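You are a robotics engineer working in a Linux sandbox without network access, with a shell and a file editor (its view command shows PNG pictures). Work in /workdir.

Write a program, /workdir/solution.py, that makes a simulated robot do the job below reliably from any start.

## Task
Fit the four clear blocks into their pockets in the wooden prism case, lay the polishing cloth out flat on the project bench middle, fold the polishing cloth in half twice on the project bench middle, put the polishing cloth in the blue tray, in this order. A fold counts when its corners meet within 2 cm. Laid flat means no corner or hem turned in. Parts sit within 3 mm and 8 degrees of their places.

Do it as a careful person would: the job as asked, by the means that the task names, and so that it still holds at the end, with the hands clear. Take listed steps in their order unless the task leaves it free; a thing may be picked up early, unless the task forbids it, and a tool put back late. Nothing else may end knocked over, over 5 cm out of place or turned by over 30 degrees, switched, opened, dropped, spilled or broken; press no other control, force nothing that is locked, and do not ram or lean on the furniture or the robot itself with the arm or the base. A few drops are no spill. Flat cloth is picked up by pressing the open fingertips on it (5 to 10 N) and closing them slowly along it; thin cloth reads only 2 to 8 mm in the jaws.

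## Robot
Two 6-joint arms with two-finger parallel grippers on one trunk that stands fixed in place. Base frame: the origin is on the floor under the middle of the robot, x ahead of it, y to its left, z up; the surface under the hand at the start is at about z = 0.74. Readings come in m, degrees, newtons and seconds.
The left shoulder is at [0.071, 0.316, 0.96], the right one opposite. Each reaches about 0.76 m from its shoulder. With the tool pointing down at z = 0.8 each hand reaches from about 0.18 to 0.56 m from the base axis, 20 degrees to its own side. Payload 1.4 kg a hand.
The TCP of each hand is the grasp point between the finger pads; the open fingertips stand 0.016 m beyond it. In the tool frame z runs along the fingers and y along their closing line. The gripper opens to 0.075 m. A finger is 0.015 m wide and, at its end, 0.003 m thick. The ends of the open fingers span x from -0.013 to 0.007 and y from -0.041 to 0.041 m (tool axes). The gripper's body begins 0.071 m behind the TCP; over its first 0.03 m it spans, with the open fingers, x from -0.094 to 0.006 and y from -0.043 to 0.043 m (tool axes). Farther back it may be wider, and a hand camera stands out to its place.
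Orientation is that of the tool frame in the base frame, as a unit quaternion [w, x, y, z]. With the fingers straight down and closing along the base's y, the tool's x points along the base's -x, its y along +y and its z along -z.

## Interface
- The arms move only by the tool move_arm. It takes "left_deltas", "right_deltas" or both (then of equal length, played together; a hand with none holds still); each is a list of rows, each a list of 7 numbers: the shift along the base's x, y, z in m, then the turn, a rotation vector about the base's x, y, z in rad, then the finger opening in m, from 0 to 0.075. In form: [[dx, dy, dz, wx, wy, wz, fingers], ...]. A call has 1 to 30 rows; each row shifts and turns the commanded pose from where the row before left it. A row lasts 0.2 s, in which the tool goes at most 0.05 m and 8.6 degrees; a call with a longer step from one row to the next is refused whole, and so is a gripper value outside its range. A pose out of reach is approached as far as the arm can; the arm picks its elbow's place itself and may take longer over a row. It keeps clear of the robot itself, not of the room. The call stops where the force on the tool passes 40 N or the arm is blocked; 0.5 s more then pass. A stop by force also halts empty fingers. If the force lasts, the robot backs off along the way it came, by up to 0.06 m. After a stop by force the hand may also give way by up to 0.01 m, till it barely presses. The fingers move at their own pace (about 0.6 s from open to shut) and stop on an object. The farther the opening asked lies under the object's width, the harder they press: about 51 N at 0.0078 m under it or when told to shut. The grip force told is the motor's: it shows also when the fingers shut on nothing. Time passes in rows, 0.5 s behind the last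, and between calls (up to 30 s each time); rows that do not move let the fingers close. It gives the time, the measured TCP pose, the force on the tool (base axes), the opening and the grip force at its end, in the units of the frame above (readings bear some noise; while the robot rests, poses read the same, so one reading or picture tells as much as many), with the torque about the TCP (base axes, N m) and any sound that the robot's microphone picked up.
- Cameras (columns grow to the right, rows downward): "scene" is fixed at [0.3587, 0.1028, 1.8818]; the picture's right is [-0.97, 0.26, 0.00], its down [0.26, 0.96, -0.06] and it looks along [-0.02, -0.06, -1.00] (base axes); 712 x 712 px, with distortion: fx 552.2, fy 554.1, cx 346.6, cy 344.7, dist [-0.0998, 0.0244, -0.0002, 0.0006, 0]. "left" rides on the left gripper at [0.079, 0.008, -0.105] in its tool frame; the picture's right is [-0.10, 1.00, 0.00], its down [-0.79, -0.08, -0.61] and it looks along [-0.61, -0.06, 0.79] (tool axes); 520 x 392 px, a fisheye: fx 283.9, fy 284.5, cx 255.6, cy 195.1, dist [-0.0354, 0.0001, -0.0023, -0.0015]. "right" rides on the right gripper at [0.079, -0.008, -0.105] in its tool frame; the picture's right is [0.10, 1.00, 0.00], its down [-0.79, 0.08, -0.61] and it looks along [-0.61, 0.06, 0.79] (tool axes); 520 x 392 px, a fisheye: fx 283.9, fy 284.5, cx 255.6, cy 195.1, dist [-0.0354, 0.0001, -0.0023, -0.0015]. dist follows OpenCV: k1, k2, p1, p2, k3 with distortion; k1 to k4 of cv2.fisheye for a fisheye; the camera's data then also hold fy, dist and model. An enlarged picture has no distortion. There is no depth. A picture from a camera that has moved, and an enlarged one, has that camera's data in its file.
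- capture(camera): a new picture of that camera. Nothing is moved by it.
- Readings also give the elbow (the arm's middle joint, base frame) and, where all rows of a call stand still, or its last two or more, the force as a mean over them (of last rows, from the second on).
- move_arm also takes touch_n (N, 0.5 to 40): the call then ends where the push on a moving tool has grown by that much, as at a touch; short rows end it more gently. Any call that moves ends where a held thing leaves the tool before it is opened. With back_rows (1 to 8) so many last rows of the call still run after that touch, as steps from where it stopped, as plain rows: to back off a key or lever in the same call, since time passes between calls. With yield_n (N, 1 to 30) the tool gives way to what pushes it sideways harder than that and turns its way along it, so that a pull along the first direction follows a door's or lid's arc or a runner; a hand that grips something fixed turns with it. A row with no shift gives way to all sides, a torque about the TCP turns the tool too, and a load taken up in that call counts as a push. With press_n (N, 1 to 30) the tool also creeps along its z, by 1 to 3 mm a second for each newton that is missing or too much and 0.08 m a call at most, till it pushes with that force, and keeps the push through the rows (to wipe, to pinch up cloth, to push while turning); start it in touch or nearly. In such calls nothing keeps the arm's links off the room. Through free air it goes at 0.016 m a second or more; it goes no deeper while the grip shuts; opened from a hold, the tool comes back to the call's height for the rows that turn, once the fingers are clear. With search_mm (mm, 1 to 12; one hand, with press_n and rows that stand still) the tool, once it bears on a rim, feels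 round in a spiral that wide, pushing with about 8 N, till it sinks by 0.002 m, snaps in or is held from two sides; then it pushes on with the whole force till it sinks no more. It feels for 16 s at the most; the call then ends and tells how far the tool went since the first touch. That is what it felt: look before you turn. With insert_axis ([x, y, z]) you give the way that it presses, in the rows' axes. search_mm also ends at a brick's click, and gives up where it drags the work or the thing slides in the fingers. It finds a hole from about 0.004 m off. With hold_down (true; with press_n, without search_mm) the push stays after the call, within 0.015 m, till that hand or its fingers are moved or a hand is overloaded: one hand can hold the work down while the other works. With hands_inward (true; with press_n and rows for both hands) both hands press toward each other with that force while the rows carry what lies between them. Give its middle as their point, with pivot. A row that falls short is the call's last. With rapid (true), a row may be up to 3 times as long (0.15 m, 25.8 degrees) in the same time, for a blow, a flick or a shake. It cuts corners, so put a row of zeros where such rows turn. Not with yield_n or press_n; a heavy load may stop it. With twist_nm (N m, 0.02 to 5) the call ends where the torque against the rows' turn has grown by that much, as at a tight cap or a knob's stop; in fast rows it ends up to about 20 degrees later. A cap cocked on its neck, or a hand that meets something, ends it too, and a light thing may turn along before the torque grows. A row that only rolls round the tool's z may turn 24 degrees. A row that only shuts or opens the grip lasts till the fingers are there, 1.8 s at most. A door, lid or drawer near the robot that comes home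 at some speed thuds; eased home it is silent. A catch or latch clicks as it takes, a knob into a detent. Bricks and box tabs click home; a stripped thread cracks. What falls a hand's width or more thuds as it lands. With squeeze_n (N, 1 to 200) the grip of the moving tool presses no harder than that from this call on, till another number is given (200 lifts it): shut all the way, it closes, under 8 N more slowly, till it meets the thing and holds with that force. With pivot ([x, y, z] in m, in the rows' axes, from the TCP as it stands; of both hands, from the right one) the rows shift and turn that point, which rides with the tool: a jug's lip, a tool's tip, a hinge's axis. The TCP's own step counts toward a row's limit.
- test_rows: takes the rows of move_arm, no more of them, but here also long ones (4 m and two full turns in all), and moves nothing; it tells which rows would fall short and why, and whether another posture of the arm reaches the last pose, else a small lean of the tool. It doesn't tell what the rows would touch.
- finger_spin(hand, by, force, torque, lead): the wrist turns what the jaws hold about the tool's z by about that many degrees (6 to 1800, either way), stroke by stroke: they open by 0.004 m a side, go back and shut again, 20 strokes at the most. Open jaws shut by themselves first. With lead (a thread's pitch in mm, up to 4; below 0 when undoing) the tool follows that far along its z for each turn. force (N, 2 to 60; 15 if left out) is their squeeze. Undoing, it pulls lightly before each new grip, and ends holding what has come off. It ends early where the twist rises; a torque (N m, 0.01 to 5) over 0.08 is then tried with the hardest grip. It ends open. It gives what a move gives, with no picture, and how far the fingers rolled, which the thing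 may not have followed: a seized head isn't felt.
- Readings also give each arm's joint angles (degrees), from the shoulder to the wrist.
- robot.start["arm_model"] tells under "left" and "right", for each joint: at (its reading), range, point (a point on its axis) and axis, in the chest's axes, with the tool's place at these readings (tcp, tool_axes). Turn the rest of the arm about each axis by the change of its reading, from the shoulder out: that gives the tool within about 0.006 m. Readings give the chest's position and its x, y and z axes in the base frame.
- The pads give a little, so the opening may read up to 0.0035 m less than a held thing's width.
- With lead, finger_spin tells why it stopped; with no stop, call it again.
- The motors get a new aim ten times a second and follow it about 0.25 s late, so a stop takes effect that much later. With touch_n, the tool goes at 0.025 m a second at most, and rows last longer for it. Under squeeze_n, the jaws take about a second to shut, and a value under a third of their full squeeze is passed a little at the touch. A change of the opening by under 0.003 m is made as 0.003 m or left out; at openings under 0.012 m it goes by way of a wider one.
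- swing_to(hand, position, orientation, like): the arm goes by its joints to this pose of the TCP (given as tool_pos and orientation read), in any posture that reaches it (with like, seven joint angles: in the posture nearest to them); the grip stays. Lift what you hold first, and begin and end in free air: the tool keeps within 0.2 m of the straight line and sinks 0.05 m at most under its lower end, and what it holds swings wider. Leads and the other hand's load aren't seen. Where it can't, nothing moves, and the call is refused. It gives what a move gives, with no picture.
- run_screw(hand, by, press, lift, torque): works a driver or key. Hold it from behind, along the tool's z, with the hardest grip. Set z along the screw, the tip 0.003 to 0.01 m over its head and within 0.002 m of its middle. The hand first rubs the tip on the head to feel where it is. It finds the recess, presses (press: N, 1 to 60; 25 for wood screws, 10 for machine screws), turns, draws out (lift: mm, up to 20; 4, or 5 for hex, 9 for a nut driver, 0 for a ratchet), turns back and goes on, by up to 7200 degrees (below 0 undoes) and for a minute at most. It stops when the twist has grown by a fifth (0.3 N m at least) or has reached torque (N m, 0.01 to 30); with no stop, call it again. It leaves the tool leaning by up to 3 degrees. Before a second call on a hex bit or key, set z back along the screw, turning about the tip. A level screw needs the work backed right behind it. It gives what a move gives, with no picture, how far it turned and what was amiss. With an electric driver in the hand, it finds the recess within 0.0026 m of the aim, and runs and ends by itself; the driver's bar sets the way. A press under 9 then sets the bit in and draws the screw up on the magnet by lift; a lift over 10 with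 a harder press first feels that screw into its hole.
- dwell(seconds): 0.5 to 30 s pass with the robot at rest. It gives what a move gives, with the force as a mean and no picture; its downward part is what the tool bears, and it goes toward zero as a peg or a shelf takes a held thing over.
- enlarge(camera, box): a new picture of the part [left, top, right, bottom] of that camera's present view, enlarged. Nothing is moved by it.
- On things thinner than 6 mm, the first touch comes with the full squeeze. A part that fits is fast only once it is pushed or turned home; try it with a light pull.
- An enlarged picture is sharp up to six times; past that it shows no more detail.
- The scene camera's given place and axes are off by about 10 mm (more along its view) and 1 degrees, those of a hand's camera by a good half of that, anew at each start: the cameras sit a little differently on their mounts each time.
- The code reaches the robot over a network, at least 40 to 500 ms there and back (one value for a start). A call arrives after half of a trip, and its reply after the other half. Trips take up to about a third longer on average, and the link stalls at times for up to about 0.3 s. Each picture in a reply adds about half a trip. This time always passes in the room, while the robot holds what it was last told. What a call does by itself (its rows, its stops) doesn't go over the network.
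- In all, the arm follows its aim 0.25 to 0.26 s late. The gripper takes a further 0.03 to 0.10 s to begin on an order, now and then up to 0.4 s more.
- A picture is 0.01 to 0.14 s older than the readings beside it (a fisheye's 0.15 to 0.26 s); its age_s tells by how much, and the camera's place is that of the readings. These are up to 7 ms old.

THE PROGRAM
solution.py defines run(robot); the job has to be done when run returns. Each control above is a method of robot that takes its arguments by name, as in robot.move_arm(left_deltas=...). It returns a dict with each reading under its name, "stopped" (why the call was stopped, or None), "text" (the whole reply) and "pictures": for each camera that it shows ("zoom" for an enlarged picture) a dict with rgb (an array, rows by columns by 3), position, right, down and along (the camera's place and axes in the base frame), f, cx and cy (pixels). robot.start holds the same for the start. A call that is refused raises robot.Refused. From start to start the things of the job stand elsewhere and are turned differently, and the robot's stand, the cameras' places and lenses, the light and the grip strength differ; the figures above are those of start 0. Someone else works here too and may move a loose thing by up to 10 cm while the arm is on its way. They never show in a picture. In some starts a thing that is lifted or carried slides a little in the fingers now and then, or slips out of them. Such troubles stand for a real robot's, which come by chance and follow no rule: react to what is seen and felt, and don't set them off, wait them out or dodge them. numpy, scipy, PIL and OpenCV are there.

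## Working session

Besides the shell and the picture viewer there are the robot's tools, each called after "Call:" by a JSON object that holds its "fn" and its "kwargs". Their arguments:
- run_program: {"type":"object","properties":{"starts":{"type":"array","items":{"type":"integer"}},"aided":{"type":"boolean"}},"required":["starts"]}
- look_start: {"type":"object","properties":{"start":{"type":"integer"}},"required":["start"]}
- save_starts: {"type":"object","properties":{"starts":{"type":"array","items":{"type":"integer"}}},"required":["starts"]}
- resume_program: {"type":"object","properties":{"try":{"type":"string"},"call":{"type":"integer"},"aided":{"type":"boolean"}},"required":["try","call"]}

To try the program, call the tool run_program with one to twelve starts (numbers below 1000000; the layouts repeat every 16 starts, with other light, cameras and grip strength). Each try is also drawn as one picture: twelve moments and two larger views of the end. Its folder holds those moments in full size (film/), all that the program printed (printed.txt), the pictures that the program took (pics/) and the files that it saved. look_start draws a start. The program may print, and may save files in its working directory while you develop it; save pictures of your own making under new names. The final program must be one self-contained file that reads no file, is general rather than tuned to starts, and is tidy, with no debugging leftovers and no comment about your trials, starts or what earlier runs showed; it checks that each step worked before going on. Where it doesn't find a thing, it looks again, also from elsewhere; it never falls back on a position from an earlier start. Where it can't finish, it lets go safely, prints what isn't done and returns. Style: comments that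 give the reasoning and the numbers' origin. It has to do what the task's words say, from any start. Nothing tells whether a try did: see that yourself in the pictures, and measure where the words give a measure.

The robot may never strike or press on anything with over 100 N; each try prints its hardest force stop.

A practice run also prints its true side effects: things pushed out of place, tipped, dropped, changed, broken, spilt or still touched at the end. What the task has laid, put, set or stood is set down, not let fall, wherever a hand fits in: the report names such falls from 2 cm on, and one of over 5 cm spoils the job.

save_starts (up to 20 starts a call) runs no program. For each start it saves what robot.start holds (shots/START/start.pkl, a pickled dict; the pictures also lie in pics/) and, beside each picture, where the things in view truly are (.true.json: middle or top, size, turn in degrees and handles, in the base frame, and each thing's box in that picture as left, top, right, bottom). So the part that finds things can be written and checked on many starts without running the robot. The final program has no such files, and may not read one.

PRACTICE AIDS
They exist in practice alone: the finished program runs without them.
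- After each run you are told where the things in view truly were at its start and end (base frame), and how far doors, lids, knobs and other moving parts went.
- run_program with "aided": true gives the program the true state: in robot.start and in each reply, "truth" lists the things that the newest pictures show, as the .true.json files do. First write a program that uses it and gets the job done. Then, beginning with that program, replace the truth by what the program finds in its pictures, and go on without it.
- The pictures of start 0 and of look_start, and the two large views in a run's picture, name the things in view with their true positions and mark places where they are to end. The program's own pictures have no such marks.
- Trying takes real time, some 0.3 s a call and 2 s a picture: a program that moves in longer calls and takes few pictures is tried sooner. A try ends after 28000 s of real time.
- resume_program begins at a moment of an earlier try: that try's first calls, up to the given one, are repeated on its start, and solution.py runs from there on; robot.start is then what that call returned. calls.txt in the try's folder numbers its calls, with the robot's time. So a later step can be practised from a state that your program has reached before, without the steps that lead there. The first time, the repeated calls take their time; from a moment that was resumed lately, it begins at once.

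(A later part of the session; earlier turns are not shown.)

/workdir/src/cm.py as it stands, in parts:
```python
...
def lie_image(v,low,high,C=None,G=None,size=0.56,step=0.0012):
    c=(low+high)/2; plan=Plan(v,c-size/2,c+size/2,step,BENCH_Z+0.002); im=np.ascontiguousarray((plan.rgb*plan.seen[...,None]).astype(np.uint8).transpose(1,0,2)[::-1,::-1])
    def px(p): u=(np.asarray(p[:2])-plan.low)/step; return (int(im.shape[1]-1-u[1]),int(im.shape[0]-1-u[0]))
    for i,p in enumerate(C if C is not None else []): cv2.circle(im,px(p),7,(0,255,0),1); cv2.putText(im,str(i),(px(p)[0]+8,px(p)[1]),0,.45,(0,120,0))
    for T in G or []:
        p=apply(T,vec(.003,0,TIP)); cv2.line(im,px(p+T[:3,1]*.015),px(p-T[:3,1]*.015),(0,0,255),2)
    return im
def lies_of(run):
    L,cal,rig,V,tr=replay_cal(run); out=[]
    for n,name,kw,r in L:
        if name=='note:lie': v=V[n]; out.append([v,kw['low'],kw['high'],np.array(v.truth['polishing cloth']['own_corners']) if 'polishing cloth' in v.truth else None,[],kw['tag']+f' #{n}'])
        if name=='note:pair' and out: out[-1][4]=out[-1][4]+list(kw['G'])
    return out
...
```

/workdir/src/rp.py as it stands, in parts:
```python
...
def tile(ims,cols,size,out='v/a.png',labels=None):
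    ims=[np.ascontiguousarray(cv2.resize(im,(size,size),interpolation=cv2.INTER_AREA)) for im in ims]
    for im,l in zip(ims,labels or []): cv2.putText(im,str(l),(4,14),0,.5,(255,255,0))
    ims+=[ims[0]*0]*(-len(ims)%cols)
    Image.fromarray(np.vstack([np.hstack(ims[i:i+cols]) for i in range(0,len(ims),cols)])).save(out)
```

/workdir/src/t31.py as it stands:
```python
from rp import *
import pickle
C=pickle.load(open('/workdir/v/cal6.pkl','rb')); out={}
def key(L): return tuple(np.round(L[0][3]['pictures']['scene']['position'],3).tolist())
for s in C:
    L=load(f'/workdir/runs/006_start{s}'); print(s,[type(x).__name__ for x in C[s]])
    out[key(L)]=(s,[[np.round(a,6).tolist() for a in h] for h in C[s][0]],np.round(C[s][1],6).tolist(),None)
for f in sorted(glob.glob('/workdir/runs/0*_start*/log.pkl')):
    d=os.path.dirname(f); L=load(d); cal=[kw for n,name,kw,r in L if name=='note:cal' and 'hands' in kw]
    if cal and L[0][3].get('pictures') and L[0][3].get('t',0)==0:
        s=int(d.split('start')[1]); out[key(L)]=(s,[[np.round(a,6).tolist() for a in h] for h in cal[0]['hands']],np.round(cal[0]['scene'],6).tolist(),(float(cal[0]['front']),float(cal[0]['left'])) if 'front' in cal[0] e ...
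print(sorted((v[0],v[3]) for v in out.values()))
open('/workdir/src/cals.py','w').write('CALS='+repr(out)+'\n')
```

Call:
{"fn": "run_program", "kwargs": {"starts": [0,2,3,9,10,1,8,11,14,15,6,13], "aided": true}}

```text
start 0: the program ran to its end; ended at 138 s after 52 calls; force stops 0; side effects: none; picture: runs/045_start0/film.png
truly, at the start (base frame, m): wooden prism case middle [0.608, 0.378, 0.75], turned 172.0 degrees; triangular prism middle [0.346, 0.395, 0.765], turned -70.0 degrees; half-round block middle [0.266, 0.523, 0.754], turned -86.0 degrees; oblong block middle [0.436, 0.367, 0.765], turned -126.0 degrees; round block middle [0.458, 0.475, 0.759], turned -96.0 degrees; polishing cloth middle [0.446, 0.063, 0.764], its own corners [[0.435, 0.18, 0.741], [0.477, 0.101, 0.741], [0.435, -0.082, 0.741], [0.411, 0.116, 0.776]], 17% lying open; cloth tray top [0.451, -0.242, 0.744], turned -96.0 degrees; prism board middle [0.369, 0.438, 0.746], turned -90.0 degrees; blue tray middle [0.451, -0.242, 0.752], turned -96.0 degrees
truly, at the end (base frame, m): wooden prism case middle [0.608, 0.378, 0.75], turned 172.0 degrees; triangular prism middle [0.346, 0.395, 0.765], turned -70.0 degrees; half-round block middle [0.266, 0.523, 0.754], turned -86.0 degrees; oblong block middle [0.436, 0.367, 0.765], turned -126.0 degrees; round block middle [0.458, 0.475, 0.759], turned -96.0 degrees; polishing cloth middle [0.558, 0.096, 0.747], its own corners [[0.515, 0.179, 0.741], [0.641, -0.128, 0.747], [0.352, 0.066, 0.741], [0.635, 0.226, 0.784]], 53% lying open; project bench middle top [0.49, 0.108, 0.74], turned -90.0 degrees; cloth tray top [0.453, -0.287, 0.744], turned -96.0 degrees; prism board middle [0.369, 0.438,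 0.746], turned -90.0 degrees

start 2: the program ran to its end; ended at 153 s after 49 calls; force stops 0; side effects: none; picture: runs/045_start2/film.png
truly, at the start (base frame, m): wooden prism case middle [0.528, 0.671, 0.75], turned -106.0 degrees; triangular prism middle [0.285, 0.493, 0.765], turned -63.0 degrees; half-round block middle [0.293, 0.572, 0.765], turned 27.0 degrees; oblong block middle [0.346, 0.498, 0.765], turned -91.0 degrees; round block middle [0.369, 0.593, 0.765], turned 111.0 degrees; polishing cloth middle [0.396, 0.213, 0.764], its own corners [[0.385, 0.33, 0.741], [0.427, 0.251, 0.741], [0.385, 0.068, 0.741], [0.361, 0.266, 0.776]], 17% lying open; project bench middle top [0.44, 0.258, 0.74], turned -90.0 degrees; cloth tray top [0.411, -0.144, 0.744], turned -91.0 degrees; prism board middle [0.303, 0.538, 0.746], turned -83.0 degrees; blue tray middle [0.411, -0.144, 0.752], turned -91.0 degrees
truly, at the end (base frame, m): wooden prism case middle [0.528, 0.671, 0.75], turned -106.0 degrees; triangular prism middle [0.285, 0.493, 0.765], turned -63.0 degrees; half-round block middle [0.293, 0.572, 0.765], turned 27.0 degrees; oblong block middle [0.346, 0.498, 0.765], turned -91.0 degrees; round block middle [0.369, 0.593, 0.765], turned 111.0 degrees; polishing cloth middle [0.445, 0.131, 0.742], its own corners [[0.624, 0.279, 0.741], [0.603, 0.07, 0.742], [0.278, 0.111, 0.751], [0.281, 0.29, 0.743]], 75% lying open; project bench middle top [0.44, 0.258, 0.74], turned -90.0 degrees; cloth tray top [0.411, -0.188, 0.744], turned -90.0 degrees; prism board middle [0.303, 0.538, 0.746], turned -83.0 degrees

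start 3: the program ran to its end; ended at 144 s after 53 calls; force stops 0; side effects: cloth tray was pushed out of place; picture: runs/045_start3/film.png
truly, at the start (base frame, m): wooden prism case middle [0.478, 0.462, 0.75], turned -102.0 degrees; triangular prism middle [0.244, 0.5, 0.765], turned -72.0 degrees; half-round block middle [0.33, 0.569, 0.765], turned -129.0 degrees; oblong block middle [0.162, 0.577, 0.754], turned -91.0 degrees; round block middle [0.332, 0.5, 0.765], turned -171.0 degrees; polishing cloth middle [0.346, 0.163, 0.764], its own corners [[0.335, 0.28, 0.741], [0.377, 0.201, 0.741], [0.335, 0.018, 0.741], [0.311, 0.216, 0.776]], 17% lying open; project bench middle top [0.39, 0.208, 0.74], turned -90.0 degrees; cloth tray top [0.33, -0.138, 0.744], turned -86.0 degrees; blue tray middle [0.33, -0.138, 0.752], turned -86.0 degrees; prism board middle [0.268, 0.542, 0.746], turned -92.0 degrees
truly, at the end (base frame, m): wooden prism case middle [0.478, 0.462, 0.75], turned -102.0 degrees; triangular prism middle [0.244, 0.5, 0.765], turned -72.0 degrees; half-round block middle [0.33, 0.569, 0.765], turned -129.0 degrees; oblong block middle [0.162, 0.577, 0.754], turned -91.0 degrees; round block middle [0.332, 0.5, 0.765], turned -171.0 degrees; polishing cloth middle [0.547, 0.118, 0.747], its own corners [[0.641, 0.268, 0.741], [0.494, 0.125, 0.741], [0.675, 0.0, 0.741], [0.374, 0.111, 0.741]], 41% lying open; project bench middle top [0.39, 0.208, 0.74], turned -90.0 degrees; cloth tray top [0.331, -0.205, 0.744], turned -87.0 degrees; prism board middle [0.268, 0.542, 0.746], turned -92.0 degrees; blue tray middle [0.331, -0.205, 0.752], turned -87.0 degrees

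start 9: the program ran to its end; ended at 154 s after 54 calls; force stops 0; side effects: cloth tray was pushed out of place; picture: runs/045_start9/film.png
truly, at the start (base frame, m): wooden prism case middle [0.45, 0.683, 0.75], turned -87.0 degrees; triangular prism middle [0.246, 0.545, 0.765], turned -70.0 degrees; half-round block middle [0.211, 0.679, 0.765], turned -20.0 degrees; oblong block middle [0.307, 0.543, 0.765], turned -98.0 degrees; round block middle [0.287, 0.654, 0.765], turned 90.0 degrees; polishing cloth middle [0.346, 0.213, 0.764], its own corners [[0.335, 0.33, 0.741], [0.377, 0.251, 0.741], [0.335, 0.068, 0.741], [0.311, 0.266, 0.776]], 17% lying open; project bench middle top [0.39, 0.258, 0.74], turned -90.0 degrees; cloth tray top [0.309, -0.127, 0.744], turned -91.0 degrees; prism board middle [0.269, 0.588, 0.746], turned -90.0 degrees; blue tray middle [0.309, -0.127, 0.752], turned -91.0 degrees
truly, at the end (base frame, m): wooden prism case middle [0.45, 0.683, 0.75], turned -87.0 degrees; triangular prism middle [0.246, 0.545, 0.765], turned -70.0 degrees; half-round block middle [0.211, 0.679, 0.765], turned -20.0 degrees; oblong block middle [0.307, 0.543, 0.765], turned -98.0 degrees; round block middle [0.287, 0.654, 0.765], turned 90.0 degrees; polishing cloth middle [0.321, 0.151, 0.748], its own corners [[0.282, 0.35, 0.741], [0.455, 0.165, 0.761], [0.263, -0.026, 0.741], [0.328, 0.142, 0.74]], 32% lying open; project bench middle top [0.39, 0.258, 0.74], turned -90.0 degrees; cloth tray top [0.306, -0.185, 0.744], turned -90.0 degrees; prism board middle [0.269, 0.588, 0.746], turned -90.0 degrees; blue tray middle [0.306, -0.185, 0.752], turned -90.0 degrees

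start 10: the program ran to its end; ended at 136 s after 52 calls; force stops 0; side effects: cloth tray was pushed out of place; picture: runs/045_start10/film.png
truly, at the start (base frame, m): wooden prism case middle [0.568, 0.445, 0.75], turned -100.0 degrees; triangular prism middle [0.346, 0.395, 0.765], turned -70.0 degrees; half-round block middle [0.263, 0.474, 0.754], turned -98.0 degrees; oblong block middle [0.439, 0.54, 0.762], turned -99.0 degrees; round block middle [0.36, 0.483, 0.765], turned 114.0 degrees; polishing cloth middle [0.446, 0.065, 0.765], its own corners [[0.435, 0.18, 0.741], [0.478, 0.101, 0.741], [0.422, -0.059, 0.752], [0.41, 0.115, 0.773]], 16% lying open; project bench middle top [0.49, 0.108, 0.74], turned -90.0 degrees; cloth tray top [0.417, -0.199, 0.744], turned -93.0 degrees; prism board middle [0.369, 0.438, 0.746], turned -90.0 degrees; blue tray middle [0.417, -0.199, 0.752], turned -93.0 degrees
truly, at the end (base frame, m): wooden prism case middle [0.568, 0.445, 0.75], turned -100.0 degrees; triangular prism middle [0.346, 0.395, 0.765], turned -70.0 degrees; half-round block middle [0.263, 0.474, 0.754], turned -98.0 degrees; oblong block middle [0.439, 0.54, 0.762], turned -99.0 degrees; round block middle [0.36, 0.483, 0.765], turned 114.0 degrees; polishing cloth middle [0.542, 0.063, 0.746], its own corners [[0.626, 0.269, 0.746], [0.476, 0.065, 0.742], [0.627, -0.085, 0.741], [0.361, 0.06, 0.741]], 49% lying open; project bench middle top [0.49, 0.108, 0.74], turned -90.0 degrees; cloth tray top [0.418, -0.275, 0.744], turned -93.0 degrees; prism board middle [0.369, 0.438, 0.746], turned -90.0 degrees; blue tray middle [0.418, -0.275, 0.752], turned -93.0 degrees

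start 1: the program ran to its end; ended at 168 s after 69 calls; force stops 0; side effects: cloth tray was pushed out of place; picture: runs/045_start1/film.png
truly, at the start (base frame, m): wooden prism case middle [0.455, 0.56, 0.75], turned -88.0 degrees; triangular prism middle [0.246, 0.497, 0.765], turned -73.0 degrees; half-round block middle [0.185, 0.591, 0.759], turned 32.0 degrees; oblong block middle [0.307, 0.492, 0.765], turned -101.0 degrees; round block middle [0.308, 0.582, 0.765], turned -93.0 degrees; polishing cloth middle [0.346, 0.164, 0.765], its own corners [[0.335, 0.28, 0.741], [0.378, 0.201, 0.741], [0.335, 0.019, 0.741], [0.312, 0.217, 0.777]], 17% lying open; project bench middle top [0.39, 0.208, 0.74], turned -90.0 degrees; cloth tray top [0.323, -0.115, 0.744], turned -101.0 degrees; blue tray middle [0.323, -0.115, 0.752], turned -101.0 degrees; prism board middle [0.271, 0.538, 0.746], turned -93.0 degrees
truly, at the end (base frame, m): wooden prism case middle [0.455, 0.56, 0.75], turned -88.0 degrees; triangular prism middle [0.246, 0.497, 0.765], turned -73.0 degrees; half-round block middle [0.185, 0.591, 0.759], turned 32.0 degrees; oblong block middle [0.307, 0.492, 0.765], turned -101.0 degrees; round block middle [0.308, 0.582, 0.765], turned -93.0 degrees; polishing cloth middle [0.3, 0.174, 0.749], its own corners [[0.263, 0.364, 0.742], [0.404, 0.251, 0.751], [0.26, -0.032, 0.741], [0.31, 0.189, 0.741]], 32% lying open; project bench middle top [0.39, 0.208, 0.74], turned -90.0 degrees; cloth tray top [0.322, -0.222, 0.744], turned -101.0 degrees; prism board middle [0.271, 0.538, 0.746], turned -93.0 degrees; blue tray middle [0.322, -0.222, 0.752], turned -101.0 degrees

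start 8: the program ran to its end; ended at 239 s after 92 calls; force stops 0; side effects: none; picture: runs/045_start8/film.png
truly, at the start (base frame, m): wooden prism case middle [0.476, 0.53, 0.75], turned -94.0 degrees; triangular prism middle [0.239, 0.483, 0.76], turned -5.0 degrees; half-round block middle [0.273, 0.611, 0.765], turned -44.0 degrees; oblong block middle [0.331, 0.521, 0.765], turned -25.0 degrees; round block middle [0.309, 0.675, 0.765], turned -82.0 degrees; polishing cloth middle [0.346, 0.213, 0.764], its own corners [[0.335, 0.33, 0.741], [0.377, 0.251, 0.741], [0.335, 0.068, 0.741], [0.311, 0.266, 0.776]], 17% lying open; project bench middle top [0.39, 0.258, 0.74], turned -90.0 degrees; cloth tray top [0.331, -0.141, 0.744], turned -101.0 degrees; prism board middle [0.269, 0.588, 0.746], turned -90.0 degrees; blue tray middle [0.331, -0.141, 0.752], turned -101.0 degrees
truly, at the end (base frame, m): wooden prism case middle [0.476, 0.53, 0.75], turned -94.0 degrees; triangular prism middle [0.239, 0.483, 0.76], turned -5.0 degrees; half-round block middle [0.273, 0.611, 0.765], turned -44.0 degrees; oblong block middle [0.331, 0.521, 0.765], turned -25.0 degrees; round block middle [0.309, 0.675, 0.765], turned -82.0 degrees; polishing cloth middle [0.3, 0.163, 0.75], its own corners [[0.326, 0.076, 0.741], [0.285, 0.382, 0.742], [0.21, 0.227, 0.741], [0.249, 0.018, 0.747]], 35% lying open; project bench middle top [0.39, 0.258, 0.74], turned -90.0 degrees; cloth tray top [0.329, -0.166, 0.744], turned -101.0 degrees; prism board middle [0.269, 0.588, 0.746], turned -90.0 degrees

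start 11: the program ran to its end; ended at 213 s after 92 calls; force stops 0; side effects: none; picture: runs/045_start11/film.png
truly, at the start (base frame, m): wooden prism case middle [0.553, 0.467, 0.75], turned -103.0 degrees; triangular prism middle [0.34, 0.388, 0.765], turned -71.0 degrees; half-round block middle [0.334, 0.493, 0.765], turned -107.0 degrees; oblong block middle [0.401, 0.385, 0.765], turned -99.0 degrees; round block middle [0.396, 0.511, 0.765], turned -177.0 degrees; polishing cloth middle [0.446, 0.063, 0.764], its own corners [[0.435, 0.18, 0.741], [0.477, 0.101, 0.741], [0.435, -0.082, 0.741], [0.411, 0.116, 0.776]], 17% lying open; project bench middle top [0.49, 0.108, 0.74], turned -90.0 degrees; cloth tray top [0.407, -0.223, 0.744], turned -93.0 degrees; prism board middle [0.364, 0.43, 0.746], turned -91.0 degrees; blue tray middle [0.407, -0.223, 0.752], turned -93.0 degrees
truly, at the end (base frame, m): wooden prism case middle [0.553, 0.467, 0.75], turned -103.0 degrees; triangular prism middle [0.34, 0.388, 0.765], turned -71.0 degrees; half-round block middle [0.334, 0.493, 0.765], turned -107.0 degrees; oblong block middle [0.401, 0.385, 0.765], turned -99.0 degrees; round block middle [0.396, 0.511, 0.765], turned -177.0 degrees; polishing cloth middle [0.31, 0.088, 0.749], its own corners [[0.315, 0.226, 0.757], [0.414, 0.085, 0.746], [0.353, -0.12, 0.761], [0.405, 0.161, 0.741]], 28% lying open; project bench middle top [0.49, 0.108, 0.74], turned -90.0 degrees; cloth tray top [0.406, -0.269, 0.744], turned -92.0 degrees; prism board middle [0.364, 0.43, 0.746], turned -91.0 degrees; blue tray middle [0.406, -0.269, 0.752], turned -92.0 degrees

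start 14: the program ran to its end; ended at 257 s after 97 calls; force stops 0; side effects: none; picture: runs/045_start14/film.png
truly, at the start (base frame, m): wooden prism case middle [0.447, 0.531, 0.75], turned -87.0 degrees; triangular prism middle [0.238, 0.483, 0.765], turned 103.0 degrees; half-round block middle [0.208, 0.563, 0.765], turned 152.0 degrees; oblong block middle [0.318, 0.485, 0.765], turned 51.0 degrees; round block middle [0.313, 0.565, 0.765], turned 71.0 degrees; polishing cloth middle [0.346, 0.163, 0.764], its own corners [[0.335, 0.28, 0.741], [0.377, 0.201, 0.741], [0.335, 0.018, 0.741], [0.311, 0.216, 0.776]], 17% lying open; project bench middle top [0.39, 0.208, 0.74], turned -90.0 degrees; cloth tray top [0.317, -0.178, 0.744], turned -90.0 degrees; prism board middle [0.266, 0.517, 0.746], turned -95.0 degrees; blue tray middle [0.317, -0.178, 0.752], turned -90.0 degrees
truly, at the end (base frame, m): wooden prism case middle [0.484, 0.459, 0.75], turned -87.0 degrees; triangular prism middle [0.238, 0.483, 0.765], turned 103.0 degrees; half-round block middle [0.208, 0.563, 0.765], turned 152.0 degrees; oblong block middle [0.318, 0.485, 0.765], turned 51.0 degrees; round block middle [0.313, 0.565, 0.765], turned 71.0 degrees; polishing cloth middle [0.542, 0.119, 0.749], its own corners [[0.373, 0.109, 0.741], [0.65, -0.019, 0.746], [0.485, 0.124, 0.741], [0.589, 0.351, 0.741]], 49% lying open; project bench middle top [0.39, 0.208, 0.74], turned -90.0 degrees; cloth tray top [0.317, -0.204, 0.744], turned -90.0 degrees; prism board middle [0.266, 0.517, 0.746], turned -95.0 degrees; blue tray middle [0.317, -0.204, 0.752], turned -90.0 degrees

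start 15: the program ran to its end; ended at 265 s after 98 calls; force stops 0; side effects: none; picture: runs/045_start15/film.png
truly, at the start (base frame, m): wooden prism case middle [0.468, 0.458, 0.75], turned -158.0 degrees; triangular prism middle [0.229, 0.492, 0.765], turned -70.0 degrees; half-round block middle [0.338, 0.635, 0.758], turned -27.0 degrees; oblong block middle [0.29, 0.489, 0.765], turned -98.0 degrees; round block middle [0.276, 0.562, 0.765], turned 102.0 degrees; polishing cloth middle [0.346, 0.163, 0.764], its own corners [[0.335, 0.28, 0.741], [0.377, 0.201, 0.741], [0.335, 0.018, 0.741], [0.311, 0.216, 0.776]], 17% lying open; project bench middle top [0.39, 0.208, 0.74], turned -90.0 degrees; cloth tray top [0.329, -0.192, 0.744], turned -94.0 degrees; prism board middle [0.252, 0.534, 0.746], turned -90.0 degrees; blue tray middle [0.329, -0.192, 0.752], turned -94.0 degrees
truly, at the end (base frame, m): wooden prism case middle [0.468, 0.458, 0.75], turned -158.0 degrees; triangular prism middle [0.229, 0.492, 0.765], turned -70.0 degrees; half-round block middle [0.338, 0.635, 0.758], turned -27.0 degrees; oblong block middle [0.29, 0.489, 0.765], turned -98.0 degrees; round block middle [0.276, 0.562, 0.765], turned 102.0 degrees; polishing cloth middle [0.308, 0.146, 0.748], its own corners [[0.319, 0.273, 0.741], [0.431, 0.192, 0.747], [0.311, -0.056, 0.743], [0.441, 0.127, 0.741]], 33% lying open; project bench middle top [0.39, 0.208, 0.74], turned -90.0 degrees; cloth tray top [0.33, -0.208, 0.744], turned -94.0 degrees; prism board middle [0.252, 0.534, 0.746], turned -90.0 degrees; blue tray middle [0.33, -0.208, 0.752], turned -94.0 degrees

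start 6: the program ran to its end; ended at 137 s after 48 calls; force stops 0; side effects: cloth tray was pushed out of place; picture: runs/045_start6/film.png
truly, at the start (base frame, m): wooden prism case middle [0.467, 0.598, 0.75], turned -123.0 degrees; triangular prism middle [0.224, 0.535, 0.765], turned -74.0 degrees; half-round block middle [0.212, 0.602, 0.765], turned -23.0 degrees; oblong block middle [0.284, 0.528, 0.765], turned -102.0 degrees; round block middle [0.288, 0.618, 0.765], turned -94.0 degrees; polishing cloth middle [0.346, 0.213, 0.764], its own corners [[0.335, 0.33, 0.741], [0.377, 0.251, 0.741], [0.335, 0.068, 0.741], [0.311, 0.266, 0.776]], 17% lying open; cloth tray top [0.317, -0.072, 0.744], turned -96.0 degrees; prism board middle [0.25, 0.575, 0.746], turned -94.0 degrees; blue tray middle [0.317, -0.072, 0.752], turned -96.0 degrees
truly, at the end (base frame, m): wooden prism case middle [0.467, 0.598, 0.75], turned -123.0 degrees; triangular prism middle [0.224, 0.535, 0.765], turned -74.0 degrees; half-round block middle [0.212, 0.602, 0.765], turned -23.0 degrees; oblong block middle [0.284, 0.528, 0.765], turned -102.0 degrees; round block middle [0.288, 0.618, 0.765], turned -94.0 degrees; polishing cloth middle [0.462, 0.129, 0.743], its own corners [[0.282, 0.297, 0.746], [0.626, 0.301, 0.743], [0.602, 0.06, 0.741], [0.295, -0.041, 0.746]], 89% lying open; project bench middle top [0.39, 0.258, 0.74], turned -90.0 degrees; cloth tray top [0.314, -0.191, 0.744], turned -96.0 degrees; prism board middle [0.25, 0.575, 0.746], turned -94.0 degrees; blue tray middle [0.314, -0.191, 0.752], turned -96.0 degrees

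start 13: the program ran to its end; ended at 138 s after 49 calls; force stops 0; side effects: cloth tray was pushed out of place; picture: runs/045_start13/film.png
truly, at the start (base frame, m): wooden prism case middle [0.499, 0.6, 0.75], turned 177.0 degrees; triangular prism middle [0.264, 0.546, 0.765], turned -115.0 degrees; half-round block middle [0.314, 0.644, 0.758], turned 6.0 degrees; oblong block middle [0.372, 0.458, 0.765], turned 179.0 degrees; round block middle [0.236, 0.639, 0.759], turned -176.0 degrees; polishing cloth middle [0.396, 0.166, 0.765], its own corners [[0.385, 0.28, 0.741], [0.427, 0.201, 0.741], [0.373, 0.042, 0.754], [0.36, 0.216, 0.774]], 16% lying open; project bench middle top [0.44, 0.208, 0.74], turned -90.0 degrees; cloth tray top [0.382, -0.097, 0.744], turned -100.0 degrees; blue tray middle [0.382, -0.097, 0.752], turned -100.0 degrees; prism board middle [0.319, 0.538, 0.746], turned -90.0 degrees
truly, at the end (base frame, m): wooden prism case middle [0.499, 0.6, 0.75], turned 177.0 degrees; triangular prism middle [0.264, 0.546, 0.765], turned -115.0 degrees; half-round block middle [0.314, 0.644, 0.758], turned 6.0 degrees; oblong block middle [0.372, 0.458, 0.765], turned 179.0 degrees; round block middle [0.236, 0.639, 0.759], turned -176.0 degrees; polishing cloth middle [0.554, 0.144, 0.748], its own corners [[0.573, 0.279, 0.746], [0.485, 0.159, 0.741], [0.591, -0.033, 0.741], [0.401, 0.142, 0.743]], 39% lying open; project bench middle top [0.44, 0.208, 0.74], turned -90.0 degrees; cloth tray top [0.38, -0.219, 0.744], turned -99.0 degrees; prism board middle [0.319, 0.538, 0.746], turned -90.0 degrees; blue tray middle [0.38, -0.219, 0.752], turned -99.0 degrees
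```

```bash
cd /workdir/src; python3 t31.py >/dev/null; PACK=1 COLS=6 SIZE=320 python3 - <<'E'
from cm import *
ims=[];labels=[]
for s in (0,2,3,9,10,1,8,11,14,15,6,13):
    L=lies_of(f'/workdir/runs/045_start{s}')
    for j in range(3): ims.append(lie_image(*L[min(j,len(L)-1)][:5],size=0.34 if j==0 else 0.52)); labels.append(f's{s} r{j}')
tile(ims,6,320,'/workdir/v/a.png',labels)
E
for s in 0 2 3 9 10 1 8 11 14 15 6 13; do echo s$s $(grep -E "up \[|laid|STOP|missed|Error|strained" ../runs/045_start$s/log.txt | cut -c1-60| tr '\n' ' '); done
```

```text
s0 up [0.0048, 0.0022] laid -1 0.193 [0.0049, 0.0021] up [0.0018, 0.0053] laid 1 0.32 [0.0018, 0.005]
s2 up [0.0018, 0.0022] laid -1 0.177 [0.0018, 0.0022] up [0.0022, 0.0018] laid 1 0.198 [0.0018, 0.0018]
s3 up [0.0019, 0.0032] laid -1 0.09 [0.0019, 0.0031] STOP pinch stopped in row 12 (right hand): the held thing up [0.002, 0.0014] laid 1 0.385 [0.002, 0.0014]
s9 STOP pinch stopped in row 10 (left hand): the held thing l up [0.0034, 0.0021] laid -1 0.199 [0.0034, 0.0021] up [0.0023, 0.0021] laid -1 0.368 [0.0023, 0.0021]
s10 up [0.0081, 0.0022] laid -1 0.138 [0.0081, 0.0022] up [0.0024, 0.0022] laid 1 0.38 [0.0024, 0.0022]
s1 STOP hover ['right hand out of reach, approached as far as STOP out of reach ['left hand out of reach, approached as STOP pinch None STOP stopped in row 1 (left hand): the arm was blocked (ar up [0.027, 0.0267] laid -1 0.502 [0.027, 0.0267] up [0.002, 0.0027] laid -1 0.303 [0.002, 0.0027]
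s8 up [0.0038] laid -1 0 [0.0038] up [0.0034, 0.0019] laid -1 0.324 [0.003, 0.0019]
s11 up [0.0039] laid -1 0 [0.0039] up [0.002, 0.0035] laid -1 0.265 [0.002, 0.0031]
s14 up [0.003] laid -1 0 [0.003] up [0.0023, 0.0015] laid 1 0.366 [0.0023, 0.0015]
s15 STOP pinch stopped in row 13 (left hand): the held thing l up [0.0029, 0.0034] laid -1 0.137 [0.0029, 0.0031] up [0.0024, 0.0024] laid -1 0.349 [0.0024, 0.0024]
s6 up [0.0025, 0.0022] laid -1 0.187 [0.0025, 0.0022] up [0.0018, 0.0018] laid 1 0.211 [0.0018, 0.0018]
s13 up [0.0029, 0.0021] laid -1 0.155 [0.0029, 0.0021] up [0.0024, 0.0066] laid 1 0.306 [0.0022, 0.0064]
```

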